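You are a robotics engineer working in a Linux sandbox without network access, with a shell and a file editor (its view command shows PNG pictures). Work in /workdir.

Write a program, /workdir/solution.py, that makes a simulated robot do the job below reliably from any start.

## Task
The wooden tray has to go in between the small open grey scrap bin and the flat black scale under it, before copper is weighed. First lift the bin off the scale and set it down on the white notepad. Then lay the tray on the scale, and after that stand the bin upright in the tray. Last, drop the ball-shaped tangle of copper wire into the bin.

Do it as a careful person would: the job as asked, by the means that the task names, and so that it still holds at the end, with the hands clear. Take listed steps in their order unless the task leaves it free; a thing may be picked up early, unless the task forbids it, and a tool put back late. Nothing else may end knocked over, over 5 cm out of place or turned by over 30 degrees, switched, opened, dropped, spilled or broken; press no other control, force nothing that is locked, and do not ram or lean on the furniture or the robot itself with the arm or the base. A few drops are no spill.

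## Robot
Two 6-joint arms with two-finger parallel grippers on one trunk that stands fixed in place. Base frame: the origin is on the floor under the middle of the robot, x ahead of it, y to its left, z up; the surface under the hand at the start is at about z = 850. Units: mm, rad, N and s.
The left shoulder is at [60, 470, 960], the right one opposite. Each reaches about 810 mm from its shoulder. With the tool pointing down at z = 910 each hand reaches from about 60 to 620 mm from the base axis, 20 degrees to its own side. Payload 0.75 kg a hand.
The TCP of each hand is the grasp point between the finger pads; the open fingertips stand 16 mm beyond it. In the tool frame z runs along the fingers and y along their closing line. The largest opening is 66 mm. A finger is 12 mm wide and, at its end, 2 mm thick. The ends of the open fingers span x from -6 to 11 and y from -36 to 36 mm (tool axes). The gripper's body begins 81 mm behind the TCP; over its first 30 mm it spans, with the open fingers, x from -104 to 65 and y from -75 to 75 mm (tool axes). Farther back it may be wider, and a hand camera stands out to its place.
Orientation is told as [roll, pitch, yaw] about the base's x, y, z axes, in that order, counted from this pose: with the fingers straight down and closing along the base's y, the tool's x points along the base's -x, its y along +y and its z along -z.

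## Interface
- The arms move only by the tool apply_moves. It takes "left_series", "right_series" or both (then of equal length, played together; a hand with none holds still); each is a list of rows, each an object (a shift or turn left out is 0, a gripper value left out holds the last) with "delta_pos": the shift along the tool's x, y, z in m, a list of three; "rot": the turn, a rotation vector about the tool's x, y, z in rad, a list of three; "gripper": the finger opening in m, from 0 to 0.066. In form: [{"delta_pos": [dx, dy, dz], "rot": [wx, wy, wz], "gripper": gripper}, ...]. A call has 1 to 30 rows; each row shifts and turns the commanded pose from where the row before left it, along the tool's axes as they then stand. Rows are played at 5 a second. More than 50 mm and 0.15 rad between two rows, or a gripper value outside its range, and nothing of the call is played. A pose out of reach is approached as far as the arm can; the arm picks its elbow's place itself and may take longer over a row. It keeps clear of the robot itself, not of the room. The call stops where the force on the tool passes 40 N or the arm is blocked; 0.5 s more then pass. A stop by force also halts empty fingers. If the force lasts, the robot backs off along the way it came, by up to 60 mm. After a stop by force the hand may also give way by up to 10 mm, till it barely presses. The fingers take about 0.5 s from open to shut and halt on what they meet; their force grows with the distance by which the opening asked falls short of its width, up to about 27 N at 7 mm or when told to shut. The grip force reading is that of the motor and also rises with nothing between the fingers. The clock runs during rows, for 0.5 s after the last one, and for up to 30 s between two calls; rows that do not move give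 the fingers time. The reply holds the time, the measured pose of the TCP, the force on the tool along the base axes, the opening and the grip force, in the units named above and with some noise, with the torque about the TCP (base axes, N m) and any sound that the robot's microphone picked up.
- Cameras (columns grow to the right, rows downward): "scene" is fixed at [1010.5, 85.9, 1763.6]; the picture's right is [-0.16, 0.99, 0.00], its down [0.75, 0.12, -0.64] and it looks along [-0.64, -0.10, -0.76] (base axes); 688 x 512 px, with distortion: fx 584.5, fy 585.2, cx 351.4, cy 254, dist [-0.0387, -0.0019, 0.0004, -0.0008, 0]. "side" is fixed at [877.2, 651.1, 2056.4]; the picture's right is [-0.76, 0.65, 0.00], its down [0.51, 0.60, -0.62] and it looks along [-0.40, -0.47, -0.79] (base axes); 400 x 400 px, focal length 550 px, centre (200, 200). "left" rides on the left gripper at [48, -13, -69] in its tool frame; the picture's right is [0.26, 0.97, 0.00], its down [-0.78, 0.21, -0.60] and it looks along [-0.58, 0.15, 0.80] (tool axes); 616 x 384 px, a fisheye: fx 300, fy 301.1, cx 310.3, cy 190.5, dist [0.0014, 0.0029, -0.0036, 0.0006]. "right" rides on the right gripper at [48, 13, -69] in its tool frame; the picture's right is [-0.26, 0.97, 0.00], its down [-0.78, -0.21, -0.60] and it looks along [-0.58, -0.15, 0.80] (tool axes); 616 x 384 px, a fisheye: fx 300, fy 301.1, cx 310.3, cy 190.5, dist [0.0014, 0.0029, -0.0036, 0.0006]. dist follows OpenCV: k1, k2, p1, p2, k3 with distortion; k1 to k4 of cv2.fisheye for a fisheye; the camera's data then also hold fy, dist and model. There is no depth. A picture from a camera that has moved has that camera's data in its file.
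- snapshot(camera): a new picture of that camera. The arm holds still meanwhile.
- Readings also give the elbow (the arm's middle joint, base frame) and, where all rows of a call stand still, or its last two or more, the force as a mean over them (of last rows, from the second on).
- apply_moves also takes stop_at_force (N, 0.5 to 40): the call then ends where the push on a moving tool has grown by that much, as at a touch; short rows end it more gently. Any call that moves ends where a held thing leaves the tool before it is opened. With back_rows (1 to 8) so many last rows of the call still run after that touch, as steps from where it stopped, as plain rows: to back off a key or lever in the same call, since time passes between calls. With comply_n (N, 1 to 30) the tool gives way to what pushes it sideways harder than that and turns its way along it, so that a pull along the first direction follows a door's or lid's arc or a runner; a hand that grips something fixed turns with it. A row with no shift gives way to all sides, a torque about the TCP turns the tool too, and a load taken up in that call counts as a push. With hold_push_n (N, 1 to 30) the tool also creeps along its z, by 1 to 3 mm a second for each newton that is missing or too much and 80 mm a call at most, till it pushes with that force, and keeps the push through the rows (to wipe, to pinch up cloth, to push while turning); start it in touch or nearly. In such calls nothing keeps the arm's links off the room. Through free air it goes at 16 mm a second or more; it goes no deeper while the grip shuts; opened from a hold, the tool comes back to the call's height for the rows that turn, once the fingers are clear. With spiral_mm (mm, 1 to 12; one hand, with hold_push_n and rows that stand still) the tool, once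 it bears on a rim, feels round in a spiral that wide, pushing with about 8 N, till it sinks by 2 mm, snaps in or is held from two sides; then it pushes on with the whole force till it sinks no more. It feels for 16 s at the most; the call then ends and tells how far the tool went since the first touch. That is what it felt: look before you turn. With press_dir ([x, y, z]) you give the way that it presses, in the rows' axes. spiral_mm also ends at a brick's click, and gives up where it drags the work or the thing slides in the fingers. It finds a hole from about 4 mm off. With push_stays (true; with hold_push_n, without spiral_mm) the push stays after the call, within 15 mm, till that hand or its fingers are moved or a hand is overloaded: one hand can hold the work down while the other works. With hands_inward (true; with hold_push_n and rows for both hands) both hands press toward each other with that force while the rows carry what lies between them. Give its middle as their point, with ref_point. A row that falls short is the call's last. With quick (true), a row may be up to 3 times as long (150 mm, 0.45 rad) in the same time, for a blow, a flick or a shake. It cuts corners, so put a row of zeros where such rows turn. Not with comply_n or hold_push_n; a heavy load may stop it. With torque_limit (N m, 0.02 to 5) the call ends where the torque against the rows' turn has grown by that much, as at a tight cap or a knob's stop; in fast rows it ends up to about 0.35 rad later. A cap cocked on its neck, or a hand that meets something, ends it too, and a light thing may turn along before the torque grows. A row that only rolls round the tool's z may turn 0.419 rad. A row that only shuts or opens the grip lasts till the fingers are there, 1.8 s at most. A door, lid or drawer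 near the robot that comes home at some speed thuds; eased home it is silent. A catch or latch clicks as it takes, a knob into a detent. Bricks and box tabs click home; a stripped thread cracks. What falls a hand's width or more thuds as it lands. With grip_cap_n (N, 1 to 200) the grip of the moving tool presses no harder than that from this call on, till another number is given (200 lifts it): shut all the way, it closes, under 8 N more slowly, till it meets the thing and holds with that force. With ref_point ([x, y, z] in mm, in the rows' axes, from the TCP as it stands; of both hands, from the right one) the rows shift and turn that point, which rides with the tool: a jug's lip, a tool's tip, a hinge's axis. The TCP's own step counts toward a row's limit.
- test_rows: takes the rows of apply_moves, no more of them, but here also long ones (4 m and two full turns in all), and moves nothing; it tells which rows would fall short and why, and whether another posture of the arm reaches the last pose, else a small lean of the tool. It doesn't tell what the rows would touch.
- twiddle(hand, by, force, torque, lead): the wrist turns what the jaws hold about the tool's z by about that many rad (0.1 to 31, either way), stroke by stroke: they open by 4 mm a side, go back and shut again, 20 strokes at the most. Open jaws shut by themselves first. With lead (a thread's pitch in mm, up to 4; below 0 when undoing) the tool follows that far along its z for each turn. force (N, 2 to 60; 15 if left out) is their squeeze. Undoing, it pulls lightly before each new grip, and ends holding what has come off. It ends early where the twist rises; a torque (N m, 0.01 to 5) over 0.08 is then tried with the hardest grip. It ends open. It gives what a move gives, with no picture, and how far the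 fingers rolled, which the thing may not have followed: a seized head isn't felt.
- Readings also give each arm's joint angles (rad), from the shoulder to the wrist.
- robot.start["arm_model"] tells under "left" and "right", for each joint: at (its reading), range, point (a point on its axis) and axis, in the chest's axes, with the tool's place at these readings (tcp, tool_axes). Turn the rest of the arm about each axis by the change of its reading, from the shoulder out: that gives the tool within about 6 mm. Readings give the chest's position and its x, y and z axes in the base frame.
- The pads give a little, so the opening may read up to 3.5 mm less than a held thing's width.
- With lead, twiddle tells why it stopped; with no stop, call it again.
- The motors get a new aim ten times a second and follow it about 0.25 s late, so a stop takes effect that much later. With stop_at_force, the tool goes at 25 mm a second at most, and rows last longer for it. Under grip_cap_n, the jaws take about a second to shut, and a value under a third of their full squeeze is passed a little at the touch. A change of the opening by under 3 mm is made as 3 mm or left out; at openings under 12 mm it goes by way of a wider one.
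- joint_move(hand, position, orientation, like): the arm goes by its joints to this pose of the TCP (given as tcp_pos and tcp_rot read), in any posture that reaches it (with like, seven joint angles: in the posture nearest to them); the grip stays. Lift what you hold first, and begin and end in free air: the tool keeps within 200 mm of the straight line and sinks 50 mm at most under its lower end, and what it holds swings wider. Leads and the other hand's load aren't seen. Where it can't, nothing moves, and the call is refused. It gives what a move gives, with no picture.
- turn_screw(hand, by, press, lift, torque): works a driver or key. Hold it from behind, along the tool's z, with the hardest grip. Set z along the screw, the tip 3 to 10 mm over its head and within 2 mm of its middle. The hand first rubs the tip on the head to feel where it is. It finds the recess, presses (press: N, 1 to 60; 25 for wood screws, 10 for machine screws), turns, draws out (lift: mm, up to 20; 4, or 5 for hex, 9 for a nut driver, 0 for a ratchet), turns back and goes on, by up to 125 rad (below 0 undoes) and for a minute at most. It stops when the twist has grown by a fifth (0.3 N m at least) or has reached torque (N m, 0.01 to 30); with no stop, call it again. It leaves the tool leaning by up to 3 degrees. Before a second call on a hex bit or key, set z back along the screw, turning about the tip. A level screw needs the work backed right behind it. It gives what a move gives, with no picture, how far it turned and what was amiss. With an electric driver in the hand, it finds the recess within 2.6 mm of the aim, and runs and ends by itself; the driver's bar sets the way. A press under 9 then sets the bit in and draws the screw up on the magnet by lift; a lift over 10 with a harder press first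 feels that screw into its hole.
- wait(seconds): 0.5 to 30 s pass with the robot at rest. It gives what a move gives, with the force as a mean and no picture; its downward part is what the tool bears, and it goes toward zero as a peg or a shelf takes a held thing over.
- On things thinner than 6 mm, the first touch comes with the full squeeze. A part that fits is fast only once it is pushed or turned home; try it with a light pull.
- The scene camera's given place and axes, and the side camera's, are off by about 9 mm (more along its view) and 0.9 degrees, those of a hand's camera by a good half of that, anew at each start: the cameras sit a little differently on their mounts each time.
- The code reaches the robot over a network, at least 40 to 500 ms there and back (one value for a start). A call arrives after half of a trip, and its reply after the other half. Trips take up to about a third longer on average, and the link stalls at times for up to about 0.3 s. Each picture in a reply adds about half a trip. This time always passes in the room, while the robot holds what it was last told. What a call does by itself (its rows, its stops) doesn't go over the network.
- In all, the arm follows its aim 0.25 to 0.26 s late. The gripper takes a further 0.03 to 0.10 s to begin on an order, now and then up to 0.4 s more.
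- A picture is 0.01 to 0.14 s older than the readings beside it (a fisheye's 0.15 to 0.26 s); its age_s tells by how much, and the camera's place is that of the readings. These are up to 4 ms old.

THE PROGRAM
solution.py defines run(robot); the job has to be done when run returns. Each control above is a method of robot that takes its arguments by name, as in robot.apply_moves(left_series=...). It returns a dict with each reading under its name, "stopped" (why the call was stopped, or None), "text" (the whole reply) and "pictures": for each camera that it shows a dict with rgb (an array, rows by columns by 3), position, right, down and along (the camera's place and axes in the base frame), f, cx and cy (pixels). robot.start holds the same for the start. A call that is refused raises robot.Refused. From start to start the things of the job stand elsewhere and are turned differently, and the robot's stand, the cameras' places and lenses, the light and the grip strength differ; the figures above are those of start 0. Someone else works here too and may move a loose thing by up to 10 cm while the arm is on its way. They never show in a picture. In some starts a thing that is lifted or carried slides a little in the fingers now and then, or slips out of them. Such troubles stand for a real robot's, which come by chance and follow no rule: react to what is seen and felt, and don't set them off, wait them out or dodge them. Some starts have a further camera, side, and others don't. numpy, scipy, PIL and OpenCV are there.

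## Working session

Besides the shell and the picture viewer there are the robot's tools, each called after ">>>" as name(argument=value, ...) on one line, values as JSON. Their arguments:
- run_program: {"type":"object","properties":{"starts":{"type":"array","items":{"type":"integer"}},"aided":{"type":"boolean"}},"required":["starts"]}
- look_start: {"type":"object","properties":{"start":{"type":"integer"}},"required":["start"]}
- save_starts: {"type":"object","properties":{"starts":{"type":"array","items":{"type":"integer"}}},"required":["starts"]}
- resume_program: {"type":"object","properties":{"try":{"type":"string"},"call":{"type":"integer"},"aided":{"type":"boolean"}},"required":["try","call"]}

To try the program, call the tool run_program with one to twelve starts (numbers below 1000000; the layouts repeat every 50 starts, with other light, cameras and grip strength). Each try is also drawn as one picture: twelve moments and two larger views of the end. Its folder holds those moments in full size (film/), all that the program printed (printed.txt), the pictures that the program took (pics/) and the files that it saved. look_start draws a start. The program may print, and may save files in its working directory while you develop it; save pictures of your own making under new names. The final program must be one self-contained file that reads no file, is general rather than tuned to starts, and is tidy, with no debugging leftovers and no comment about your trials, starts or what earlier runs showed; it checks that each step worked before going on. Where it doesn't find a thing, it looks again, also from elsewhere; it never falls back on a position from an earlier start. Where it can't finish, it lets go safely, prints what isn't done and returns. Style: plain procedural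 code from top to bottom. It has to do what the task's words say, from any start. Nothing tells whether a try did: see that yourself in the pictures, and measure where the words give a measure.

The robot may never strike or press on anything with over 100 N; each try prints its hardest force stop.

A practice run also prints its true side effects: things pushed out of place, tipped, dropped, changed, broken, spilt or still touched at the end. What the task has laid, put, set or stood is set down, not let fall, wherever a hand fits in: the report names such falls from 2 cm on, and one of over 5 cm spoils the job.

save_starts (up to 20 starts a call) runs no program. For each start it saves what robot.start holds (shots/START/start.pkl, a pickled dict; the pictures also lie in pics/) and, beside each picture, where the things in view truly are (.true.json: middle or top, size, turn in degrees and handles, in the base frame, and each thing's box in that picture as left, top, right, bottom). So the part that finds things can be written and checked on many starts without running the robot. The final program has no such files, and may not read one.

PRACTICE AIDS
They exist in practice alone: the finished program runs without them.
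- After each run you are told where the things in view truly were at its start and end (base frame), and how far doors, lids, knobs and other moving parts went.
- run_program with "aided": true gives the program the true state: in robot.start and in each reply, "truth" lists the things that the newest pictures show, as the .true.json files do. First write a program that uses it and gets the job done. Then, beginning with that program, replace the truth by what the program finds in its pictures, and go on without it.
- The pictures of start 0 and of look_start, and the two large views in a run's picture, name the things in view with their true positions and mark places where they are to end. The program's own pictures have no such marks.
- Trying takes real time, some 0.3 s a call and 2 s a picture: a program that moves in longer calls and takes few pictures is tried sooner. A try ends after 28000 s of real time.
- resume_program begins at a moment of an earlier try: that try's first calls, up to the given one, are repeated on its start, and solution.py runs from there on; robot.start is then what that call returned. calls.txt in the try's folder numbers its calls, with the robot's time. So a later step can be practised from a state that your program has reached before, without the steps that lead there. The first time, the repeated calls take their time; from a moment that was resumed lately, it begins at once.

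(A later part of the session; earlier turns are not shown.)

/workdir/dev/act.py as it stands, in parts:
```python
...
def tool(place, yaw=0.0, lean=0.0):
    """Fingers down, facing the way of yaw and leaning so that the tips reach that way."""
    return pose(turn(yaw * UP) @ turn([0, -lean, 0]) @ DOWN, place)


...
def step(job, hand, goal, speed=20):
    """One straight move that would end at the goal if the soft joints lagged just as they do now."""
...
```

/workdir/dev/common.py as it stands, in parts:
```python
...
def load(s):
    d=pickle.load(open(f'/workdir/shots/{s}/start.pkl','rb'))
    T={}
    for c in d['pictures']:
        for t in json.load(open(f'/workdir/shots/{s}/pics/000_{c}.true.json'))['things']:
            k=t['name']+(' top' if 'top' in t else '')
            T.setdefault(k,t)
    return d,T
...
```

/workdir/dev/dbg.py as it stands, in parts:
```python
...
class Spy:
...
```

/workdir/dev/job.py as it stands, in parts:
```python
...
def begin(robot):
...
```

```bash
cd /workdir; cat dev/see.py
```

```text
import cv2
import numpy as np
from numpy.linalg import inv, norm
from scipy.ndimage import gaussian_filter1d
from scipy.spatial.transform import Rotation

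# Lengths are in mm and angles in rad. A pose is a 4 x 4 matrix in the base frame.
TABLE = 850.0
DEG = np.pi / 180
UP = np.array([0.0, 0.0, 1.0])
HANDS = ("left", "right")


# ---------------------------------------------------------------- geometry

def turn(vector):
    return Rotation.from_rotvec(vector).as_matrix()


def angles(matrix):
    return Rotation.from_matrix(matrix[:3, :3]).as_rotvec()


def pose(matrix, place):
    result = np.eye(4)
    result[:3, :3], result[:3, 3] = matrix[:3, :3], place
    return result


def level(place, yaw):
    return pose(turn(yaw * UP), place)


def shifted(frame, by):
    return pose(frame, frame[:3, 3] + by)


def twisted(frame, twist, pivot):
    """The frame turned about the pivot by twist[3:] and shifted by twist[:3]."""
    spin = turn(twist[3:])
    return pose(spin @ frame[:3, :3], spin @ (frame[:3, 3] - pivot) + pivot + twist[:3])


def placed(frame, points):
    return np.asarray(points, float) @ frame[:3, :3].T + frame[:3, 3]


def yaw_of(frame):
    return np.arctan2(frame[1, 0], frame[0, 0])


def tilt_of(frame):
    return np.arccos(min(frame[2, 2], 1.0))


def wrap(angle, period=2 * np.pi):
    return (angle + period / 2) % period - period / 2


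# ---------------------------------------------------------------- shapes
# Each thing's frame lies in the middle of its underside, with x along its length.

def corners(half_x, half_y, z):
    return np.array([[half_x, half_y, z], [-half_x, half_y, z], [-half_x, -half_y, z], [half_x, -half_y, z]], float)


def sides(ring, trim=4):
    return [(ring[i], ring[(i + 1) % 4], trim) for i in range(4)]


def walls(upper, lower):
    return [(upper[i], upper[(i + 1) % 4], lower[(i + 1) % 4], lower[i]) for i in range(4)]


def patch(half_x, half_y, z):
    return [[x, y, z] for x in np.linspace(-half_x, half_x, 5) for y in np.linspace(-half_y, half_y, 4)]


def shape(edges, faces=(), spots=(), step=12):
    """Points along the edges with their directions, the faces as triangles, and spots of plain colour."""
    points, ways = [], []
    for start, end, trim in edges:
        length = norm(np.subtract(end, start))
        way = np.subtract(end, start) / length
        count = max(1, round((length - 2 * trim) / step))
        for along in trim + (np.arange(count) + 0.5) * (length - 2 * trim) / count:
            points.append(start + along * way)
            ways.append(way)
    quads = np.array(faces, float).reshape(-1, 4, 3)
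    return {"points": np.array(points), "ways": np.array(ways), "spots": np.array(spots, float),
            "faces": np.concatenate([quads[:, [0, 1, 2]], quads[:, [0, 2, 3]]])}


def bin_shape(a=117.1, b=72.0, a0=113.8, b0=71.2, hf=70, po=62.9, l0=36.4, l1=61, lw=52.8, lx=118.2, fx=114, z0=1.6):
    rim, foot = corners(a, b, 125), corners(a0, b0, z0)
    lip = np.array([[fx, -po, hf], [fx, po, hf]])
    posts = np.array([[a, -po, 125], [a, po, 125]])
    label = np.array([[lx, -lw, l0], [lx, lw, l0], [lx, lw, l1], [lx, -lw, l1]])
    edges = sides(rim, 8)[:3] + sides(foot, 8) + sides(label, 2) + [(rim[i], foot[i], 6) for i in range(4)]
    edges += [(lip[0], lip[1], 4), (lip[0], posts[0], 4), (lip[1], posts[1], 4)]
    faces = walls(rim, foot)[:3] + [foot, (foot[3], foot[0], lip[1], lip[0]),
                                    (foot[3], lip[0], posts[0], rim[3]), (foot[0], lip[1], posts[1], rim[0])]
    return shape(edges, faces, patch(90, 62, 5) + patch(90, 62, 110))


def tray_shape(a=130, b=100, w=10.2, fl=8.4):
    rim, foot, inner, floor = corners(a, b, 30), corners(a, b, 0), corners(a - w, b - w, 30), corners(a - w, b - w, fl)
    return shape(sides(rim) + sides(foot) + sides(inner) + sides(floor),
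                 walls(rim, foot) + walls(rim, inner) + walls(inner, floor) + [floor], patch(120, 90, 20))


def pad_shape(a=105.4, b=74.7, h=6.8, s=83.9):
    top = corners(a, b, h)
    return shape(sides(top) + [([s, -b, h], [s, b, h], 4)], [top], np.add(patch(85, 66, h), [-11, 0, 0]))


def scale_shape(a=109.3, b=84, h=12):
    top = corners(a, b, h)
    return shape(sides(top, 20), [top], patch(100, 78, h))


def finger_shape():
    edges = []
    for side in (1, -1):
        outer, tip, front, back, root = np.array([[15.9, 49.3, -20], [8.5, 33.9, 15.9], [8.5, 32.8, 15.9],
                                                  [-1.3, 32.7, 15.9], [-23, 38.7, -45]]) * [1, side, 1]
        edges += [(outer, tip, 2), (front, back, 2), (back, root, 4)]
    return shape(edges, step=3)


SHAPES = {"bin": bin_shape(), "tray": tray_shape(), "pad": pad_shape(), "scale": scale_shape(),
          "wad": shape([], [], patch(32, 18, 36)), "fingers": finger_shape()}
WAD = np.array([49.6, 30.3, 36.7])  # half sizes of the rounded lump
POWER = [1.56, 36.2]
# Mean and spread of brightness, red over green and green over blue (logarithms, less the table's).
COLOURS = {"bin": ((-0.18, -0.06, -0.09), (0.25, 0.03, 0.035)), "tray": ((-0.25, 0.16, 0.2), (0.35, 0.045, 0.06)),
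           "pad": ((0.52, -0.06, -0.08), (0.16, 0.07, 0.08)), "scale": ((-1.0, -0.04, -0.08), (0.35, 0.05, 0.06)),
           "wad": ((-0.6, 0.57, 0.39), (0.5, 0.2, 0.17))}


def wad_extreme(normals):
    """The points of the wad's skin (about its middle) that have these outward normals."""
    q = POWER[0]
    scaled = normals * WAD
    return WAD * np.sign(scaled) * (np.abs(scaled) / norm(scaled, q, axis=-1, keepdims=True)) ** (q - 1)


def wad_outline(eye):
    """Points and directions of the wad's outline as seen from the eye, in the wad's frame."""
    eye = eye - POWER[1] * UP
    toward = eye / norm(eye)
    first = np.cross(toward, [0.36, 0.48, 0.8])
    first /= norm(first)
    around = np.linspace(0, 2 * np.pi, 48, endpoint=False)[:, None]
    outward = np.cos(around) * first + np.sin(around) * np.cross(toward, first)
    normals = outward
    for _ in range(4):
        sine = np.minimum((wad_extreme(normals) * normals).sum(1, keepdims=True) / norm(eye), 0.95)
        normals = outward * np.sqrt(1 - sine ** 2) + toward * sine
    return wad_extreme(normals) + POWER[1] * UP, np.cross(toward, outward)


# ---------------------------------------------------------------- pictures

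def project(view, camera, points):
    """Pixels of points in a picture taken from the given camera pose."""
    x, y, z = np.moveaxis((points - camera[:3, 3]) @ camera[:3, :3], -1, 0)
    k = view.get("dist", np.zeros(5))
    if view.get("model") == "fisheye":
        radius = np.hypot(x, y) + 1e-9
        angle = np.arctan2(radius, z)
        gain = angle * np.polyval([k[3], k[2], k[1], k[0], 1], angle ** 2) / radius
        u, v = x * gain, y * gain
    else:
        x, y = x / z, y / z
        square = x * x + y * y
        gain = 1 + square * (k[0] + square * (k[1] + square * k[4])) + 2 * k[2] * y + 2 * k[3] * x
        u, v = x * gain + k[3] * square, y * gain + k[2] * square
    return np.stack([view["f"] * u + view["cx"], view.get("fy", view["f"]) * v + view["cy"]], -1)


def sample(image, pixels):
    flat = pixels.reshape(len(pixels), -1, 2).astype(np.float32)
    values = cv2.remap(image, flat, None, cv2.INTER_LINEAR, borderMode=cv2.BORDER_REPLICATE)
    return values.reshape(pixels.shape[:-1] + image.shape[2:])


def inside(view, pixels, margin=4):
    return ((pixels > margin) & (pixels < np.array(view["rgb"].shape[1::-1]) - 1 - margin)).all(-1)


def make_view(name, picture, balls):
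    """A picture with its camera's told pose, the balls that stand for the robot in it and its edge layers."""
    axes = Rotation.from_matrix(np.column_stack([picture["right"], picture["down"], picture["along"]]))
    log = np.log(picture["rgb"].astype(np.float32) + 20)
    redness = log[..., 0] - log[..., 1]
    copper = cv2.morphologyEx(np.clip(redness, 0.15, 0.45), cv2.MORPH_CLOSE, np.ones((5, 5)))
    return dict(picture, name=name, told=pose(axes.as_matrix(), picture["position"]), balls=balls,
                log=log, copper=np.dstack([copper] * 3))


def hidden(eye, points, faces, balls):
    """Which points have a triangle or a ball (x, y, z, radius) between them and the eye."""
    rays = points - eye
    length = norm(rays, axis=1, keepdims=True)
    rays = rays / length
    one, two, back = faces[:, 1] - faces[:, 0], faces[:, 2] - faces[:, 0], eye - faces[:, 0]
    normals = np.cross(one, two)
    slant = -rays @ normals.T + 1e-9
    depth = (back * normals).sum(1) / slant
    u, v = -rays @ np.cross(back, two).T / slant, -rays @ np.cross(one, back).T / slant
    behind_face = (u >= 0) & (v >= 0) & (u + v <= 1) & (depth > 0) & (depth < length - 2)
    depth = rays @ (balls[:, :3] - eye).T
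    behind_ball = (norm(balls[:, :3] - eye, axis=1) ** 2 - depth ** 2 < balls[:, 3] ** 2) & (depth > 0) & (depth < length)
    return behind_face.any(1) | behind_ball.any(1)


def outline(view, poses, name):
    """The points of a thing's edges that the view shows, and the edges' directions there."""
    camera, frame = poses[view["name"]], poses[name]
    points, ways = SHAPES[name]["points"], SHAPES[name]["ways"]
    balls = view["balls"]
    if name == "wad":
        points, ways = wad_outline(placed(inv(frame), camera[:3, 3]))
    elif "wad" in poses:
        balls = np.vstack([balls, np.append(placed(poses["wad"], POWER[1] * UP), 42)])
    points, ways = placed(frame, points), ways @ frame[:3, :3].T
    faces = np.concatenate([placed(poses[other], SHAPES[other]["faces"]) for other in poses if other in SHAPES])
    shown = inside(view, project(view, camera, points)) & ((points - camera[:3, 3]) @ camera[:3, 2] > 5)
    shown &= ~hidden(camera[:3, 3], points, faces, balls)
    return points[shown], ways[shown]


def measure(view, camera, layer, points, ways, reach):
    """Look across each edge for steps in the picture.

    Returns how a shift of each point moves it across its edge, and the offsets and strengths of the
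    best steps. The unit is a pixel, or more where a pixel is finer than the shapes are known.
    """
    pixels = project(view, camera, points)
    slopes = np.stack([project(view, camera, points + axis) - pixels for axis in np.eye(3)], 1)
    along = np.einsum("ni,nij->nj", ways, slopes)
    size = norm(along, axis=1, keepdims=True)
    along = along / size
    across = along[:, ::-1] * [-1, 1]
    slopes = np.einsum("nij,nj->ni", slopes, across)
    unit = np.hypot(1, 0.5 * norm(slopes, axis=1, keepdims=True))
    offsets = np.arange(-reach - 1, reach + 1.1, 0.5)
    comb = (pixels[:, None, None] + offsets[:, None, None] * (across * unit)[:, None, None]
            + np.linspace(-1, 1, 5)[:, None] * (along * np.clip(5 * size, 1, 5))[:, None, None])
    rise = norm(gaussian_filter1d(sample(view[layer], comb).mean(2), 1.0, axis=1, order=1), axis=2)
    before, here, after = rise[:, :-2], rise[:, 1:-1], rise[:, 2:]
    places = offsets[1:-1] + 0.25 * (before - after) / np.minimum(before - 2 * here + after, -1e-6)
    strength = np.where((here > before) & (here >= after), here ** 2 / (here ** 2 + 0.025 ** 2), 0)
    best = np.argsort(-here * (strength > 0), axis=1)[:, :3 + reach // 4]
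    return slopes / unit, np.take_along_axis(places, best, 1), np.take_along_axis(strength, best, 1)


def fit(views, poses, names, free, reach=12, tries=60):
    """Adjust poses till the named things' edges lie on steps in the pictures.

    free gives a pivot and the six spreads (shift, turn) for each thing or camera that may move.
    Returns the new poses and, for each named thing, how well each of its visible points matches (0 to 1).
    """
    poses, first = dict(poses), dict(poses)
    spread = np.concatenate([np.maximum(spreads, 1e-6) for _, spreads in free.values()])
    state, chance = np.zeros(len(spread)), np.random.default_rng(0)
    searches = [(reach, tries, np.geomspace(reach / 3, end, 8)) for end in (2, 1)]
    for reach, tries, widths in searches + [(6, 1, (2, 1.5, 1)), (4, 1, (1, 1, 0.8))]:
        rows, places, strengths, owners = [], [], [], []
        for view in views:
            for name in names:
                points, ways = outline(view, poses, name)
                if len(points) < 4:
                    continue
                slopes, place, strength = measure(view, poses[view["name"]], "copper" if name == "wad" else "log",
                                                  points, ways, reach)
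                rows.append(np.hstack([np.hstack([slopes, np.cross(points - pivot, slopes)])
                                       * ((key == name) - (key == view["name"])) for key, (pivot, _) in free.items()]))
                places.append(place)
                strengths.append(strength)
                owners += [name] * len(points)
        if not rows:
            return first, dict.fromkeys(names, np.zeros(0))
        rows, strengths = np.vstack(rows) * spread, np.vstack(strengths)
        places = np.vstack(places) + (rows @ state)[:, None]
        products = (rows[:, :, None] * rows[:, None, :]).reshape(len(rows), -1)
        guesses = state + chance.normal(size=(tries, len(state))) * np.linspace(0, 1.3, tries)[:, None]
        for width in widths:
            pull = strengths * np.exp(-0.5 * ((places - (guesses @ rows.T)[..., None]) / width) ** 2)
            match, target = pull.max(2), places[np.arange(len(rows)), pull.argmax(2)]
            normal = (match @ products).reshape(tries, len(state), -1) + np.eye(len(state)) * width ** 2
            guesses = np.linalg.solve(normal, ((match * target) @ rows)[..., None])[..., 0]
        best = np.argmax(match.sum(1) - 1.5 * (guesses ** 2).sum(1))
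        state = guesses[best]
        for (key, (pivot, _)), twist in zip(free.items(), (state * spread).reshape(-1, 6)):
            poses[key] = twisted(first[key], twist, pivot)
    owners = np.array(owners)
    return poses, {name: match[best][owners == name] for name in names}


def spreads(xy, z, tilt, yaw):
    return np.array([xy, xy, z, tilt * DEG, tilt * DEG, yaw * DEG])


def likeness(view, camera, name):
    """How much each pixel has the thing's colour, from 0 to 1, with the table as the grey card."""
    tones = np.log(cv2.GaussianBlur(view["rgb"].astype(np.float32), (0, 0), 1) + 20)
    tones = tones @ np.float32([[1 / 3, 1, 0], [1 / 3, -1, 1], [1 / 3, 0, -1]])
    pixels = project(view, camera, np.mgrid[330:720:10, -550:500:10, TABLE:TABLE + 1].reshape(3, -1).T)
    mean, spread = np.float32(COLOURS[name])
    table = np.median(sample(tones, pixels[inside(view, pixels)]), axis=0)
    return np.exp(-0.5 * (((tones - table - mean) / spread) ** 2).sum(2))


def candidates(view, camera, name, height, near, radius):
    """The likeliest upright poses of a thing at this height, by its colour and the run of its edges."""
    colour = likeness(view, camera, name)
    smooth = cv2.GaussianBlur(view["copper" if name == "wad" else "log"], (0, 0), 1.2)
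    dy, dx = np.gradient(smooth, axis=(0, 1))
    runs = np.dstack([(dx * dx - dy * dy).sum(2), 2 * (dx * dy).sum(2)]) / ((dx * dx + dy * dy).sum(2) + 0.002)[..., None]
    runs = 2 * cv2.GaussianBlur(runs, (0, 0), 2)
    grid = np.mgrid[-radius:radius:8, -radius:radius:8, height:height + 1].reshape(3, -1).T + [near[0], near[1], 0]
    grid = grid[(grid[:, 0] > 220) & (grid[:, 0] < 850)]
    spots = project(view, camera, grid[:, None] + SHAPES[name]["spots"] * [0.5, 0.5, 1])
    share = (sample(colour, spots) * inside(view, spots)).mean(1)
    grid = grid[np.argsort(-share)[:min(1200, 1 + (share > 0.12).sum())]]
    bare, found = dict(view, balls=np.zeros((0, 4))), []
    for yaw in np.arange(0, 360 if name in ("bin", "pad") else 180, 7.5) * DEG:
        frame = level(grid[0], yaw)
        points, ways = (part[::2] for part in outline(bare, {view["name"]: camera, name: frame}, name))
        if not len(points):
            continue
        dx, dy = (project(view, camera, points + ways) - project(view, camera, points)).T
        wanted = np.stack([dy * dy - dx * dx, -2 * dx * dy], 1) / (dx * dx + dy * dy)[:, None]
        moves = (grid - grid[0])[:, None]
        score = (sample(runs, project(view, camera, points + moves)) * wanted).sum(2).mean(1)
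        score += sample(colour, project(view, camera, placed(frame, SHAPES[name]["spots"]) + moves)).mean(1)
        found.append((score.max(), level(grid[score.argmax()], yaw)))
    return [frame for _, frame in sorted(found, key=lambda entry: -entry[0])[:4]]


def evidence(match):
    """How much more the edges match than they would by chance."""
    return (match - 0.42).sum()


def find(views, poses, name, height, slack=0):
    """Search for a thing that stands at this height, give or take slack. Returns its pose, or None."""
    known = name in poses
    options = [poses[name]] if known else []
    for view in views:
        options += candidates(view, poses[view["name"]], name, height, *((poses[name][:3, 3], 200) if known else ((480, 0), 640)))
    best, most = None, 5
    for frame in options:
        frame = level([*frame[:2, 3], height], yaw_of(frame))
        free = {name: (frame[:3, 3], spreads(8, slack, slack / 6, 4))}
        fitted, match = fit(views, dict(poses, **{name: frame}), [name], free, tries=20)
        if evidence(match[name]) > most:
            best, most = fitted[name], evidence(match[name]) + 1
    return best
```

```bash
cd /workdir; cat dev/act.py; cat dev/job.py; cat dev/dbg.py
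```

```text
from see import *


class Trouble(Exception):
    """A step did not work; the text says what was noticed."""


# ---------------------------------------------------------------- arms
# The job is a dict: the robot and its last reply, and for each hand the pose last commanded (aim),
# how the hand lies off its readings (error) and how its camera sits (mount); then the poses of the
# things and fixed cameras, and the hand's pose in the frame of each thing that is held (grips).

DOWN = np.diag([-1.0, 1.0, -1.0])


def reading(job, hand):
    return pose(Rotation.from_euler("xyz", job["reply"][hand + "_tcp_rot"]).as_matrix() @ DOWN, job["reply"][hand + "_tcp_pos"])


def corrected(job, hand, told):
    error = job["error"][hand]
    return pose(error[:3, :3] @ told[:3, :3], told[:3, 3] + error[:3, 3])


def as_told(job, hand, true):
    error = job["error"][hand]
    return pose(error[:3, :3].T @ true[:3, :3], true[:3, 3] - error[:3, 3])


def hand_pose(job, hand):
    return corrected(job, hand, reading(job, hand))


def tool(place, yaw=0.0, lean=0.0):
    """Fingers down, facing the way of yaw and leaning so that the tips reach that way."""
    return pose(turn(yaw * UP) @ turn([0, -lean, 0]) @ DOWN, place)


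def apart(one, other):
    """Distance and angle between two poses."""
    return norm(one[:3, 3] - other[:3, 3]), norm(angles(one[:3, :3].T @ other[:3, :3]))


def between(start, end, share):
    spin = turn(share * angles(end[:3, :3] @ start[:3, :3].T))
    return pose(spin @ start[:3, :3], start[:3, 3] + share * (end[:3, 3] - start[:3, 3]))


def strain(job, hand, goal):
    """By about how many mm a pose asks too much of the arm's length or of its wrist; 0 if it is in easy reach."""
    goal = as_told(job, hand, goal)
    wrist = goal[:3, 3] - 200 * goal[:3, 2] - job["shoulder"][hand]
    length, out = norm(wrist), norm(wrist[:2])
    rise = np.arctan2(wrist[2], out) - np.arccos(np.clip((length ** 2 - 3636) / (600 * length), -1, 1))
    forearm = np.append(wrist[:2] / out * np.cos(rise), np.sin(rise))
    bend = np.arccos(forearm @ goal[:3, 2])
    twist = abs(wrap(np.arctan2(-goal[0, 1], goal[1, 1]) - np.arctan2(wrist[1], wrist[0])))
    return max(0, length - 590, 150 * (bend - 2.1), 100 * (twist - 2.2))


def send(job, hand, rows):
    job["reply"] = job["robot"].apply_moves(**{hand + "_series": rows})
    if job["reply"]["stopped"] or "commanded pose is now" in job["reply"]["text"]:
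        job["aim"][hand] = reading(job, hand)
    if job["reply"]["stopped"]:
        raise Trouble("the %s arm %s" % (hand, job["reply"]["stopped"]))


def step(job, hand, goal, speed=20):
    """One straight move that would end at the goal if the soft joints lagged just as they do now."""
    now, aim, goal = reading(job, hand), job["aim"][hand], as_told(job, hand, goal)
    lag = np.clip(aim[:3, 3] - now[:3, 3], [-20, -20, -24], [20, 20, 40])
    lag_turn = np.clip(angles(now[:3, :3].T @ aim[:3, :3]), -0.1, 0.1)
    end = pose(goal[:3, :3] @ turn(lag_turn), goal[:3, 3] + lag)
    distance, angle = apart(aim, end)
    count = int(min(30, 1 + max(distance, 250 * angle) // speed))
    way = [between(aim, end, i / count) for i in range(count + 1)]
    rows = [inv(before) @ after for before, after in zip(way, way[1:])]
    job["aim"][hand] = end
    send(job, hand, [{"delta_pos": (row[:3, 3] / 1000).tolist(), "rot": angles(row).tolist()} for row in rows])


def move(job, hand, goal, within=4.0, stride=60, speed=15):
    """Go straight to the goal in strides, correcting by the readings, till the hand is within so many mm."""
    start = hand_pose(job, hand)
    distance, angle = apart(start, goal)
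    count = int(1 + max(distance, 180 * angle) // stride)
    for i in range(1, count + 7):
        distance, angle = apart(hand_pose(job, hand), goal)
        if max(distance, 130 * angle) < within:
            break
        step(job, hand, between(start, goal, min(1, i / count)), speed)


def travel(job, hand, goal):
    """Go through free air, over the top of the bin."""
    now = hand_pose(job, hand)
    if apart(now, goal)[0] > 40:
        height = max(TABLE + 200, now[2, 3], goal[2, 3])
        for way in (now, goal):
            move(job, hand, pose(way, [*way[:2, 3], height]), 15, 250, 30)
    move(job, hand, goal)


def park(job, hand):
    """Take the hand to where its camera overlooks its half of the table and it hides nothing."""
    travel(job, hand, tool([290, 310 if hand == "left" else -310, TABLE + 280], 0, 8 * DEG))


def lower(job, hand, goal):
    """Sink to the goal's height and feel on down till something bears. Returns how far above the goal that was."""
    move(job, hand, shifted(goal, 9 * UP), 5, 15, 6)
    stalls, height = 0, hand_pose(job, hand)[2, 3] - goal[2, 3]
    while stalls < (2 if height < 5 else 6) and height > -14:
        step(job, hand, shifted(goal, (height - 4) * UP), 3)
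        before, height = height, hand_pose(job, hand)[2, 3] - goal[2, 3]
        stalls = stalls + 1 if before - height < 1.5 else 0
    return height


def fingers(job, hand, opening):
    """Open or shut the fingers. Returns the opening that they reach."""
    send(job, hand, [{"gripper": opening / 1000}, {}, {}, {}])
    return job["reply"][hand + "_grip_width"]


# ---------------------------------------------------------------- looking

HEIGHTS = {"bin": TABLE + 18, "tray": TABLE, "pad": TABLE, "wad": TABLE}


def finger_balls(job, hand):
    half = job["reply"][hand + "_grip_width"] / 2
    balls = np.array([[x, side * (half + y), z, radius] for side in (1, -1) for x, y, z, radius in
                      ((3, 3, 11, 8), (2, 6, 0, 11), (0, 11, -13, 15), (0, 16, -28, 19), (0, 22, -45, 24))])
    return np.column_stack([placed(hand_pose(job, hand), balls[:, :3]), balls[:, 3]])


def arm_balls(job, hand):
    body = placed(hand_pose(job, hand), [[0, 0, -200], [0, 0, -150], [0, 45, -95], [0, -45, -95], [-65, 0, -105], [25, 0, -100]])
    elbow = job["reply"][hand + "_elbow"]
    middles = np.vstack([body, np.linspace(body[0], elbow, 7), np.linspace(elbow, job["shoulder"][hand], 7)])
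    return np.vstack([finger_balls(job, hand), np.column_stack([middles, np.full(len(middles), 46)])])


def snap(job, *cameras):
    job["reply"] = job["robot"].wait(seconds=0.5)
    return [make_view(name, job["robot"].snapshot(camera=name)["pictures"][name],
                      finger_balls(job, name) if name in HANDS else np.vstack([arm_balls(job, hand) for hand in HANDS]))
            for name in cameras]


def calibrate_fixed(job):
    """Find the things, and from their known sizes and the level table how the fixed cameras really sit."""
    views = snap(job, *job["fixed"])
    poses = {view["name"]: view["told"] for view in views}
    names = list(HEIGHTS)
    for attempt in range(5):
        eye = poses["scene"][:3, 3]
        for name, height in HEIGHTS.items():
            frame = find(views[:1], poses, name, height, 3 if attempt else 10)
            if frame is not None:
                poses[name] = level(eye + (frame[:3, 3] - eye) * (height - eye[2]) / (frame[2, 3] - eye[2]), yaw_of(frame))
        seen = [name for name in names if name in poses]
        free = {name: (poses[name][:3, 3], spreads(25, 0, 0, 2)) for name in seen}
        poses, match = fit(views[:1], poses, seen, dict(free, scene=(eye, spreads(7, 7, 0.6, 0.6))), 9, 1)
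        if attempt and all(evidence(part) > 0.25 * len(part) for part in match.values()):
            break
    if len(seen) < 2:
        raise Trouble("the things of the job are not in sight")
    if len(views) > 1:
        poses, _ = fit(views[1:], poses, seen, {"side": (poses["side"][:3, 3], spreads(15, 10, 1, 1))}, 28, 200)
        free.update({name: (poses[name][:3, 3], spreads(7, 7, 0.6, 0.6)) for name in job["fixed"]})
        poses, _ = fit(views, poses, seen, free, 6, 1)
    job["poses"] = poses


def calibrate_mount(job, view):
    """Find how a hand's camera sits from the open fingers in its picture. Returns whether they were found."""
    hand = view["name"]
    told = job["told mount"][hand]
    poses, match = fit([dict(view, balls=np.zeros((0, 4)))], {hand: told, "fingers": np.eye(4)}, ["fingers"],
                       {hand: (told[:3, 3], spreads(5, 5, 0.35, 0.35))}, 40, 200)
    job["mount"][hand] = poses[hand]
    return evidence(match["fingers"]) > 0.45 * len(SHAPES["fingers"]["points"])


def locate_hand(job, view, spread, reach=26):
    """Find how the hand lies off its readings from the things in its picture. Returns whether enough was seen."""
    hand, poses = view["name"], job["poses"]
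    told = view["told"] @ inv(job["told mount"][hand])
    guess = corrected(job, hand, told)
    names = [name for name in poses if name in SHAPES]
    poses, match = fit([view], dict(poses, **{hand: guess @ job["mount"][hand]}), names, {hand: (guess[:3, 3], spread)}, reach, 200)
    if evidence(np.concatenate(list(match.values()))) < 6:
        return False
    true = poses[hand] @ inv(job["mount"][hand])
    job["error"][hand] = pose(true[:3, :3] @ told[:3, :3].T, true[:3, 3] - told[:3, 3])
    return True


def calibrate_hand(job, hand):
    fingers(job, hand, 66)
    for shift in ([0, 0, 0], [40, 0, -30], [-40, 0, -60]):
        move(job, hand, shifted(hand_pose(job, hand), shift))
        view, = snap(job, hand)
        if calibrate_mount(job, view) and locate_hand(job, view, spreads(10, 4, 2.5, 3), 44):
            return
    raise Trouble("the %s hand's camera does not show its fingers and the things" % hand)


def update(job, views, name, height, slack=0):
    """Search for a thing in these views and note its pose. Returns whether it was seen."""
    frame = find(views, job["poses"], name, height, slack)
    if frame is not None:
        job["poses"][name] = frame
    return frame is not None
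from act import *


# ---------------------------------------------------------------- handling the bin and the tray

HALVES = {"bin": (119, 75), "tray": (130, 100)}
RIM_GRIPS = {"bin": (72, 110), "tray": (95, 25)}  # where the TCP goes: across from the middle, and up
HELD_OPENINGS = {"bin": (0.8, 9), "tray": (6, 19), "wad": (35, 65.5)}


def gap(name, frame, other, other_frame):
    """The free distance in the plan between the bin or the tray and another thing; below 0 where they overlap."""
    points = wad_outline(1e4 * UP)[0] if other == "wad" else SHAPES[other]["points"]
    beyond = np.abs(placed(inv(frame) @ other_frame, points)[:, :2]) - HALVES[name]
    return (norm(np.maximum(beyond, 0), axis=1) + np.minimum(beyond.max(1), 0)).min()


def rim_grip(job, hand, name, goals):
    """The most upright grip on the middle of a long wall that reaches the thing and one of its goals, and that goal."""
    frame, (across, up), options = job["poses"][name], RIM_GRIPS[name], []
    for goal in goals:
        for side, yaw in ((1, 0), (1, np.pi), (-1, 0), (-1, np.pi)):
            for lean in np.arange(0, 36, 2.5):
                grip = tool([0, side * across, up], yaw, lean * DEG)
                worst = max(strain(job, hand, shifted(way @ grip, 30 * UP)) for way in (frame, goal))
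                worst += 0.2 * strain(job, hand, between(frame, goal, 0.5) @ grip)
                options.append((worst + 0.5 * lean + 8 * apart(frame, goal)[1] + 0.02 * norm((frame @ grip)[:2, 3]), grip, goal))
    return min(options, key=lambda option: option[0])[1:]


def check_grip(job, hand, name):
    least, most = HELD_OPENINGS[name]
    if not least < job["reply"][hand + "_grip_width"] < most:
        raise Trouble("the %s is not in the fingers" % name)


def see_held(job, hand, name, views):
    """Measure how a thing lies in the hand."""
    check_grip(job, hand, name)
    now = hand_pose(job, hand)
    poses = dict(job["poses"], **{name: now @ inv(job["grips"][name])})
    poses, match = fit(views, poses, [name], {name: (now[:3, 3], spreads(4, 5, 5, 3))}, 20, 200)
    if evidence(match[name]) < 5:
        raise Trouble("the %s is not seen in the hand" % name)
    job["poses"], job["grips"][name] = poses, inv(poses[name]) @ now


def carry(job, hand, name, goal, within=5.0):
    move(job, hand, goal @ job["grips"][name], within, 40, 10)
    check_grip(job, hand, name)
    job["poses"][name] = hand_pose(job, hand) @ inv(job["grips"][name])


def take_by_rim(job, hand, name, goals, height):
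    """Grip a long wall from above and lift the thing till its underside is at this height."""
    poses = job["poses"]
    fingers(job, hand, 44)
    for _ in range(4):
        grip, goal = rim_grip(job, hand, name, goals)
        travel(job, hand, shifted(poses[name] @ grip, 55 * UP))
        before = poses[name]
        *views, close = snap(job, *job["fixed"], hand)
        if not update(job, views, name, before[2, 3], 2):
            raise Trouble("the %s is no longer seen where it was" % name)
        poses[name] = max((poses[name], poses[name] @ level([0, 0, 0], np.pi)), key=lambda way: way[:3, 0] @ before[:3, 0])
        locate_hand(job, close, spreads(4, 3, 1.2, 1.2))
        if apart(before, poses[name])[0] < 15 and apart(before, poses[name])[1] < 8 * DEG:
            break
    move(job, hand, shifted(poses[name] @ grip, 40 * UP), 3)
    if name == "tray":
        lower(job, hand, poses[name] @ grip)
    else:
        move(job, hand, poses[name] @ grip, 3, 15, 8)
    fingers(job, hand, 0)
    check_grip(job, hand, name)
    job["grips"][name] = inv(poses[name]) @ hand_pose(job, hand)
    lifted = level([*poses[name][:2, 3], height], yaw_of(poses[name]))
    for _ in range(3):
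        carry(job, hand, name, lifted, 3)
        see_held(job, hand, name, snap(job, *job["fixed"]))
        if abs(job["poses"][name][2, 3] - height) < 5 and tilt_of(job["poses"][name]) < 2.5 * DEG:
            break
    return goal


def set_down(job, hand, name, goal, above, within):
    """Line the thing up over its goal by sight, lower it till it bears and let go."""
    over = shifted(goal, above * UP)
    for _ in range(5):
        carry(job, hand, name, over, 0.6 * within)
        see_held(job, hand, name, snap(job, *job["fixed"]))
        distance, angle = apart(job["poses"][name], over)
        if max(distance, 110 * angle) < within:
            break
    height = lower(job, hand, goal @ job["grips"][name])
    check_grip(job, hand, name)
    fingers(job, hand, 34)
    job["grips"].pop(name)
    job["poses"][name] = goal
    move(job, hand, shifted(hand_pose(job, hand), 70 * UP), 8, 25)


def tray_goal(job, scale):
    """Across the scale, clear of its keys on the near side, and as central as the wad and the bin allow."""
    options = []
    for along in (30, 26):
        for aside in np.arange(-36, 37, 4):
            goal = scale @ level([along, aside, 18], np.pi / 2)
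            room = min([14] + [gap("tray", goal, name, job["poses"][name]) for name in ("wad", "bin")
                               if name in job["poses"] and apart(scale, job["poses"][name])[0] > 80])
            options.append((0.2 * abs(aside) - 0.1 * along - room, goal))
    return min(options, key=lambda option: option[0])[1]


def pad_goal(job, tray):
    """On the notepad, as central and as square to it as leaves room for the tray on the scale."""
    pad, options = job["poses"]["pad"], []
    away = (pad - tray)[:3, 3] * [1, 1, 0] / norm((pad - tray)[:2, 3])
    for spin in np.arange(-30, 91, 5) * DEG:
        for shift in range(0, 41, 5):
            goal = level(pad[:3, 3] + shift * away + 8 * UP, job["bin yaw"] + spin)
            skew = abs(wrap(yaw_of(goal) - yaw_of(pad), np.pi))
            options.append((0.5 * shift + 10 * skew + 5 * abs(spin) - min(25, gap("tray", tray, "bin", goal)), goal))
    return min(options, key=lambda option: option[0])[1]


def tray_path(job, goal):
    """Two way points that take the tray low over the table and round the wad, never farther out than it lay."""
    start, options = job["poses"]["tray"], []
    for back in (0, 25, 50, 75):
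        for first in (0, 0.35, 0.6):
            for second in (0.6, 0.8, 1):
                one, two = between(start, goal, first), between(start, goal, second)
                way = [start, pose(start, [start[0, 3] - back, one[1, 3], goal[2, 3]]),
                       pose(goal, [start[0, 3] - back * (second < 1), two[1, 3], goal[2, 3]]), goal]
                steps = [between(a, b, share) for a, b in zip(way, way[1:]) for share in (0.25, 0.5, 0.75, 1)]
                room = min([25] + [gap("tray", frame, name, job["poses"][name]) for frame in steps[:-3]
                                   for name in ("wad", "bin") if name in job["poses"]])
                rims = np.vstack([placed(frame, corners(130, 100, 0)) for frame in steps])
                out = np.append(rims[rims[:, 1] > goal[1, 3] + 220, 0], 0).max() - placed(start, corners(130, 100, 0))[:, 0].max()
                worst = max(strain(job, "left", frame @ job["grips"]["tray"]) for frame in steps)
                options.append((worst + max(out, 0) - room + 0.1 * back + first - second, way[1:3]))
    return min(options, key=lambda option: option[0])[1]


def begin(robot):
    start = robot.start
    job = {"robot": robot, "reply": start, "poses": {}, "grips": {}, "mount": {},
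           "fixed": [name for name in ("scene", "side") if name in start["pictures"]],
           "error": {hand: np.eye(4) for hand in HANDS},
           "shoulder": {hand: np.add(start["chest position"], start["arm_model"][hand]["point"][1]) for hand in HANDS}}
    job["aim"] = {hand: reading(job, hand) for hand in HANDS}
    job["told mount"] = {hand: inv(reading(job, hand)) @ make_view(hand, start["pictures"][hand], None)["told"] for hand in HANDS}
    return job


def bin_to_pad(job):
    poses = job["poses"]
    job["bin yaw"] = yaw_of(poses["bin"])
    poses["scale"] = poses["bin"] @ level([-20, 0, -18], 0)
    goal = pad_goal(job, tray_goal(job, poses["scale"]))
    take_by_rim(job, "right", "bin", [goal], TABLE + 40)
    carry(job, "right", "bin", shifted(goal, 28 * UP))
    set_down(job, "right", "bin", goal, 22, 6)
    park(job, "right")
    views = snap(job, *job["fixed"])
    update(job, views, "bin", TABLE + 8, 2)
    for name in ("scale", "tray", "wad"):
        update(job, views, name, TABLE)


def tray_to_scale(job):
    goal = tray_goal(job, job["poses"]["scale"])
    goal = take_by_rim(job, "left", "tray", [goal, goal @ level([0, 0, 0], np.pi)], TABLE + 40)
    for way in tray_path(job, shifted(goal, 22 * UP)):
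        carry(job, "left", "tray", way)
    set_down(job, "left", "tray", goal, 20, 5)
    park(job, "left")
    views = snap(job, *job["fixed"])
    update(job, views, "tray", TABLE + 18, 2)
    update(job, views, "wad", TABLE)
"""development hooks: log calls, compare with truth, keep views"""
import pickle, sys, time, numpy as np
from see import *
np.set_printoptions(precision=1,suppress=True,linewidth=200)
D=dict(truth={},n=0,looks=[])
def log(*a):
    with open('dbg.txt','a') as f: print(*a,file=f)
def tp(t,n):
    off=dict(bin=-90,tray=0,pad=90,scale=90,wad=90)[n]; return np.array(t['centre']),t['yaw']+off,t['tilt']
NM={'parts bin':'bin','wooden tray':'tray','notepad':'pad','kitchen scale':'scale','tangled copper wad':'wad'}
MID=dict(bin=62.8,tray=15,pad=4,scale=9,wad=36)
def compare(job,names=None):
    T=D['truth']; o=''
    if 'G' not in D and all(n in T and n in job['poses'] for n in('bin','tray','pad')):
        A=np.array([placed(job['poses'][n],MID[n]*UP) for n in('bin','tray','pad')]); B=np.array([T[n]['centre'] for n in('bin','tray','pad')],float); a,b=A-A.mean(0),B-B.mean(0)
        R=turn(np.arctan2(np.cross(a,b)[:,2].sum(),(a*b)[:,:2].sum())*UP); D['G']=pose(R,B.mean(0)-R@A.mean(0))
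    for n in names or job['poses']:
        if n not in MID or n not in job['poses']: continue
        F=job['poses'][n]; o+=f' | {n} {placed(F,MID[n]*UP)} y{yaw_of(F)/DEG:.1f} t{tilt_of(F)/DEG:.1f}'
        if n in T and 'G' in D:
            c,y,t=tp(T[n],n); F=D['G']@F; o+=f' (e {placed(F,MID[n]*UP)-c} {wrap(yaw_of(F)/DEG-y,180):.0f} T{t})'
    return o
class Spy:
    def __init__(s,r): s.r=r; s.start=r.start; s.Refused=r.Refused; s.job=None
    def __getattr__(s,k):
        def call(**kw):
            r=getattr(s.r,k)(**kw); D['n']+=1
            for t in r.get('truth',[]) if k=='snapshot' else []:
                if t['name'] in NM and 'centre' in t: D['truth'][NM[t['name']]]=t
            if k=='apply_moves' and s.job:
                h=[x for x in kw if x.endswith('_series')][0][:-7]; a=s.job['aim'][h]; rows=kw[h+'_series']
                extra=[l for l in r['text'].split('\n') if not l.startswith(('left','right','t:','chest','stops so far'))]
                log(f"  #{D['n']} t{r['t']} {h[0]} n{len(rows)} {np.array(r[h+'_tcp_pos'])} {np.degrees(r[h+'_tcp_rot'])} lag {a[:3,3]-r[h+'_tcp_pos']} g{r[h+'_grip_width']}/{r[h+'_finger_force']:.0f} F{np.round(r[h+'_force']).astype(int)}",*extra)
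            return r
        return call
def hook(G,names):
    for nm in names:
        if nm not in G: continue
        def mk(nm,f):
            def w(job,*a,**k):
                if isinstance(job['robot'],Spy): job['robot'].job=job
                args=[x if isinstance(x,(str,int,float)) else x['name'] if isinstance(x,dict) and 'name' in x else x[:3,3] if getattr(x,'shape',0)==(4,4) else '.' for x in a]
                if nm not in('update','locate_hand','snap','calibrate_mount'): log('>',nm,*args)
                before={n:p.copy() for n,p in job.get('poses',{}).items()}; eb=dict(job['error'])
                try: r=f(job,*a,**k)
                except Exception as e: log('!',nm,repr(e)[:300]); raise
                if nm=='snap':
                    D['looks'].append(dict(n=D['n'],views=[{k:x for k,x in v.items() if k not in('log','copper')} for v in r],truth=dict(D['truth']),job={k:(dict(x) if isinstance(x,dict) else x) for k,x in job.items() if k!='robot'}))
                    D['looks'][-1]['job']['reply'].pop('pictures',None); pickle.dump(D['looks'][-1],open('look%03d.pkl'%D['n'],'wb')); log('  snap',D['n'],*a)
                elif nm=='locate_hand':
                    h=a[0]['name']; e=job['error'][h]; log('< hand',h,r,e[:3,3],angles(e)/DEG)
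                elif nm in('update','calibrate_fixed','see_held','look_close'):
                    log('<',nm,r if not isinstance(r,np.ndarray) else '',compare(job,[x for x in a if isinstance(x,str) and x in MID] or None))
                elif isinstance(r,(bool,float,np.floating,np.bool_)): log('<',nm,r)
                return r
            return w
        G[nm]=mk(nm,G[nm])
```

```bash
cd /workdir; ls runs/007_start0 | head -30; sed -n 12,22p runs/007_start0/calls.txt | cut -c1-600; grep -rh -i "short\|reach" runs/*/printed.txt runs/*/calls.txt | cut -c1-400 | head
```

```text
calls.txt
dbg.txt
film
film.png
look007.pkl
look010.pkl
look013.pkl
look034.pkl
pics
printed.txt
solution.py
12 19.1 s wait
13 19.2 s snapshot
14 21.0 s apply_moves
15 22.6 s apply_moves
16 24.1 s apply_moves
17 24.9 s apply_moves
18 25.7 s apply_moves
19 26.4 s apply_moves
20 27.2 s apply_moves
21 28.2 s apply_moves
22 29.0 s apply_moves
right hand would fall short: row 1 (row 1: joint 5 at its end (1 is at the shoulder); short by 171.0 mm and 0.0 rad; no clear posture reaches the last pose from here)
```

```bash
cd /workdir; python3 -c "
import pickle,numpy as np
L=pickle.load(open('runs/007_start0/look034.pkl','rb'))
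print(L['job']['reply']['text']); print(L['job']['shoulder']); print(L['job']['reply'].keys())
s=pickle.load(open('shots/0/start.pkl','rb')); print(s['arm_model']['right'])
"; cat runs/007_start0/printed.txt; cat dev/mot.py
```

```text
t: 38.0
left_tcp_pos: [288.9, 312.8, 1131.0]
left_tcp_rot: [-0.007, -0.143, 0.003]
left_force: [2.8, -2.3, 0.9]
left_mean force: [2.67, -1.86, 0.66]
left_wrist_torque: [-0.01, 0.08, -0.02]
left_grip_width: 66.0
left_finger_force: 0.1
left_joint angles: [0.661, -0.325, 0.0, 1.676, -0.082, 1.674, 0.651]
left_elbow: [29.1, 493.9, 1263.0]
right_tcp_pos: [425.4, -125.9, 1032.1]
right_tcp_rot: [-0.014, -0.178, 0.01]
right_force: [-3.2, -2.9, -4.1]
right_mean force: [-4.78, -4.35, -5.49]
right_wrist_torque: [-0.08, -0.05, -0.05]
right_grip_width: 43.9
right_finger_force: 0.1
right_joint angles: [0.81, 0.431, 0.0, 1.072, -0.136, 1.525, 0.798]
right_elbow: [184.2, -340.1, 1208.0]
chest position: [-0.1, 0.0, 959.9]
chest axes: [[1.0, 0.0, 0.0], [0.0, 1.0, 0.0], [0.0, 0.0, 1.0]]
{'left': array([ 59.9, 470. , 959.9]), 'right': array([  59.9, -470. ,  959.9])}
dict_keys(['stopped', 'text', 't', 'left_tcp_pos', 'left_tcp_rot', 'left_force', 'left_mean force', 'left_wrist_torque', 'left_grip_width', 'left_finger_force', 'left_joint angles', 'left_elbow', 'right_tcp_pos', 'right_tcp_rot', 'right_force', 'right_mean force', 'right_wrist_torque', 'right_grip_width', 'right_finger_force', 'right_joint angles', 'right_elbow', 'chest position', 'chest axes', 'truth'])
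{'at': [1.0451, 0.37786, 0.0, 0.61645, 0.0, 2.15915, 1.04266], 'range': [[-3.05433, 3.05433], [-1.81514, 1.22173], [0.0, 0.0], [0.03491, 3.10669], [-3.05433, 3.05433], [-1.8326, 2.19911], [-3.05433, 3.05433]], 'point': [[60.0, -470.0, -48.1], [60.0, -470.0, 0.0], [60.0, -470.0, 0.0], [143.3, -326.4, 256.9], [227.5, -181.3, 365.9], [269.5, -108.8, 420.4], [268.9, -109.9, 315.6]], 'axis': [[0.0, 0.0, 1.0], [-0.865, 0.5018, 0.0], [0.0, 0.0, 0.0], [-0.865, 0.5018, 0.0], [0.4207, 0.7252, 0.545], [-0.865, 0.5018, 0.0], [-0.006, -0.0103, -0.9999]], 'slides': [False, False, False, False, False, False, False], 'tcp': [268.4, -110.9, 220.6], 'tool_axes': [[-1.0, -0.0017, 0.0052], [-0.0017, 0.9999, -0.0103], [-0.0052, -0.0103, -0.9999]]}
Traceback (most recent call last):
  File "solution.py", line 14, in run
    bin_to_pad(job)
    ~~~~~~~~~~^^^^^
  File "/workdir/dev/job.py", line 162, in bin_to_pad
    take_by_rim(job, "right", "bin", [goal], TABLE + 40)
    ~~~~~~~~~~~^^^^^^^^^^^^^^^^^^^^^^^^^^^^^^^^^^^^^^^^^
  File "/workdir/dev/dbg.py", line 45, in w
    try: r=f(job,*a,**k)
           ~^^^^^^^^^^^^
  File "/workdir/dev/job.py", line 75, in take_by_rim
    check_grip(job, hand, name)
    ~~~~~~~~~~^^^^^^^^^^^^^^^^^
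  File "/workdir/dev/job.py", line 34, in check_grip
    raise Trouble("the %s is not in the fingers" % name)
act.Trouble: the bin is not in the fingers
import numpy as np, pickle
from scipy.spatial.transform import Rotation as Rot
from common import *
UP=np.array([0,0,1.])
SH={'left':np.array([60,470,960.]),'right':np.array([60,-470,960.])}
S={'log':[]}
def unit(v): return np.asarray(v,float)/np.linalg.norm(v)
def rv(R): return Rot.from_matrix(R).as_rotvec()
def ex(w): return Rot.from_rotvec(w).as_matrix()
def tool(p,yaw=0.,lean=0.,side=0.):
    return T_(rz(yaw)@ex([side,0,0])@ex([0,-lean,0])@R0,p)
def arm(h,T):
    w=T[:3,3]-200*T[:3,2]-SH[h]; d=np.linalg.norm(w)
    if d>605: return d,9.
    el=np.arctan2(w[2],np.hypot(w[0],w[1]))-np.arccos((300**2+d*d-306**2)/(2*300*d))
    f=np.append(unit(w[:2])*np.cos(el),np.sin(el))
    return d,np.arccos(f@T[:3,2])
def init(robot):
    S['robot']=robot; S['r']=robot.start; S['cmd']={h:tcp(robot.start,h) for h in SH}
def truth(name,top=False):
    for t in S['r']['truth']:
        if t['name']==name and ('top' in t)==top: return t
def show(tag,h,goal=None):
    r=S['r']; M=tcp(r,h); C=S['cmd'][h]
    s=f"{tag} t={r['t']} {r[h+'_tcp_pos']} m-cmd {np.round(M[:3,3]-C[:3,3],1)} {np.round(np.degrees(rv(M[:3,:3]@C[:3,:3].T)),1)}"
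    if goal is not None: s+=f" err {np.round(M[:3,3]-goal[:3,3],1)} {np.round(np.degrees(rv(M[:3,:3]@goal[:3,:3].T)),1)}"
    extra=[l for l in r['text'].split('\n') if not l.startswith(('left','right','t:','chest'))]
    print(s,'F',r[h+'_force'],'g',r[h+'_grip_width'],r[h+'_finger_force'],r['stopped'] or '',extra or '')
def go(h,T,step=20.,grip=None,**kw):
    C=S['cmd'][h]; w=rv(C[:3,:3].T@T[:3,:3]); d=T[:3,3]-C[:3,3]
    n=int(max(1,np.ceil(np.linalg.norm(d)/step),np.ceil(np.linalg.norm(w)/(step*0.004))))
    rows=[dict(delta_pos=list(map(float,(C[:3,:3]@ex(w*i/n)).T@d/n/1000)),rot=list(map(float,w/n))) for i in range(n)]
    if grip is not None: rows[0]['gripper']=grip/1000
    for i in range(0,n,30):
        S['r']=S['robot'].apply_moves(**{h+'_series':rows[i:i+30]},**kw)
        if S['r']['stopped']: S['cmd'][h]=tcp(S['r'],h); return False
    S['cmd'][h]=T.copy(); return True
def servo(h,T,n=4,tag='servo',step=20.):
    for i in range(n):
        M=tcp(S['r'],h); C=S['cmd'][h]
        go(h,T_(T[:3,:3]@M[:3,:3].T@C[:3,:3],C[:3,3]+T[:3,3]-M[:3,3]),step); show(tag,h,T)
        if np.linalg.norm(tcp(S['r'],h)[:3,3]-T[:3,3])<1: break
def grip(h,w,**kw):
    S['r']=S['robot'].apply_moves(**{h+'_series':[dict(gripper=w/1000),{},{},{}]},**kw); show('grip',h)
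def snap(tag,*cams):
    pics={}; tr={}
    for c in cams:
        r=S['robot'].snapshot(camera=c); pics.update(r['pictures'])
        for t in r.get('truth',[]): tr[t['name']+(' top' if 'top' in t else '')]=t
    S['truth']=tr
    S['log'].append(dict(tag=tag,r={k:v for k,v in S['r'].items() if k!='pictures'},pics=pics,truth=tr,cmd=dict(S['cmd'])))
    pickle.dump(S['log'],open('log.pkl','wb'))
    print('  snap',tag,[(k[:8],t['centre'],t['yaw'],t['tilt']) for k,t in tr.items() if k in('parts bin','wooden tray','tangled copper wad')])
def sh(T,d): return T_(T[:3,:3],T[:3,3]+d)
def lean_for(h,ps,yaw,dmax=590):
    for l in np.radians(np.arange(0,75,2.5)):
        if all(arm(h,tool(p,yaw,l))[0]<dmax and arm(h,tool(p,yaw,l))[1]<2.1 for p in ps): return l
    return l
```

```bash
cd /workdir; python3 - <<'E'
import re
p='dev/dbg.py'; s=open(p).read()
s=s.replace("""if not l.startswith(('left','right','t:','chest','stops so far'))]""","""if l.split(':')[0] not in r and not l.startswith('stops so far')]""")
open(p,'w').write(s)
E
cat > solution.py <<'E'
import sys; sys.path.insert(0,'/workdir/dev')
import dbg
from job import *
def run(robot):
    job=begin(dbg.Spy(robot)); job['robot'].job=job
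    g=tool([466,-75,1150],0,0.15)
    for i in range(2):
        step(job,'right',g,30)
        print([l for l in job['reply']['text'].split('\n') if l.split(':')[0] not in job['reply']], job['reply']['stopped'], job['reply']['right_tcp_pos'])
E
```

```text
(no output)
```

>>> run_program(starts=[0], aided=true)

```text
start 0: the program ran to its end; ended at 2 s after 2 calls; force stops 0; side effects: none; picture: runs/008_start0/film.png
truly, at the start (base frame, mm): parts bin middle [460.0, -10.0, 931.0], turned 90.0 degrees; notepad middle [363.0, -294.0, 854.0], turned -146.0 degrees; wooden tray middle [391.0, 268.0, 865.0], turned -91.0 degrees; kitchen scale pan top [458.0, -10.0, 868.0], turned -90.0 degrees; wooden tray top [391.0, 268.0, 858.0], turned -91.0 degrees; tangled copper wad middle [648.0, 110.0, 886.0], turned -1.0 degrees; parts bin top [460.0, -10.0, 873.0], turned 90.0 degrees; kitchen scale middle [440.0, -10.0, 859.0], turned -90.0 degrees
truly, at the end (base frame, mm): parts bin middle [460.0, -10.0, 931.0], turned 90.0 degrees; notepad middle [363.0, -294.0, 854.0], turned -146.0 degrees; wooden tray middle [391.0, 268.0, 865.0], turned -91.0 degrees; kitchen scale pan top [458.0, -10.0, 868.0], turned -90.0 degrees; wooden tray top [391.0, 268.0, 858.0], turned -91.0 degrees; tangled copper wad middle [648.0, 110.0, 886.0], turned -1.0 degrees; parts bin top [460.0, -10.0, 873.0], turned 90.0 degrees; kitchen scale middle [440.0, -10.0, 859.0], turned -90.0 degrees; spliced lead middle [600.0, -70.0, 853.0], turned 102.0 degrees; varnish tin lid middle [600.0, -260.0, 857.0], turned 90.0 degrees
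[] None [302.7, -106.5, 1176.9]
[] None [321.6, -88.1, 1153.5]
```

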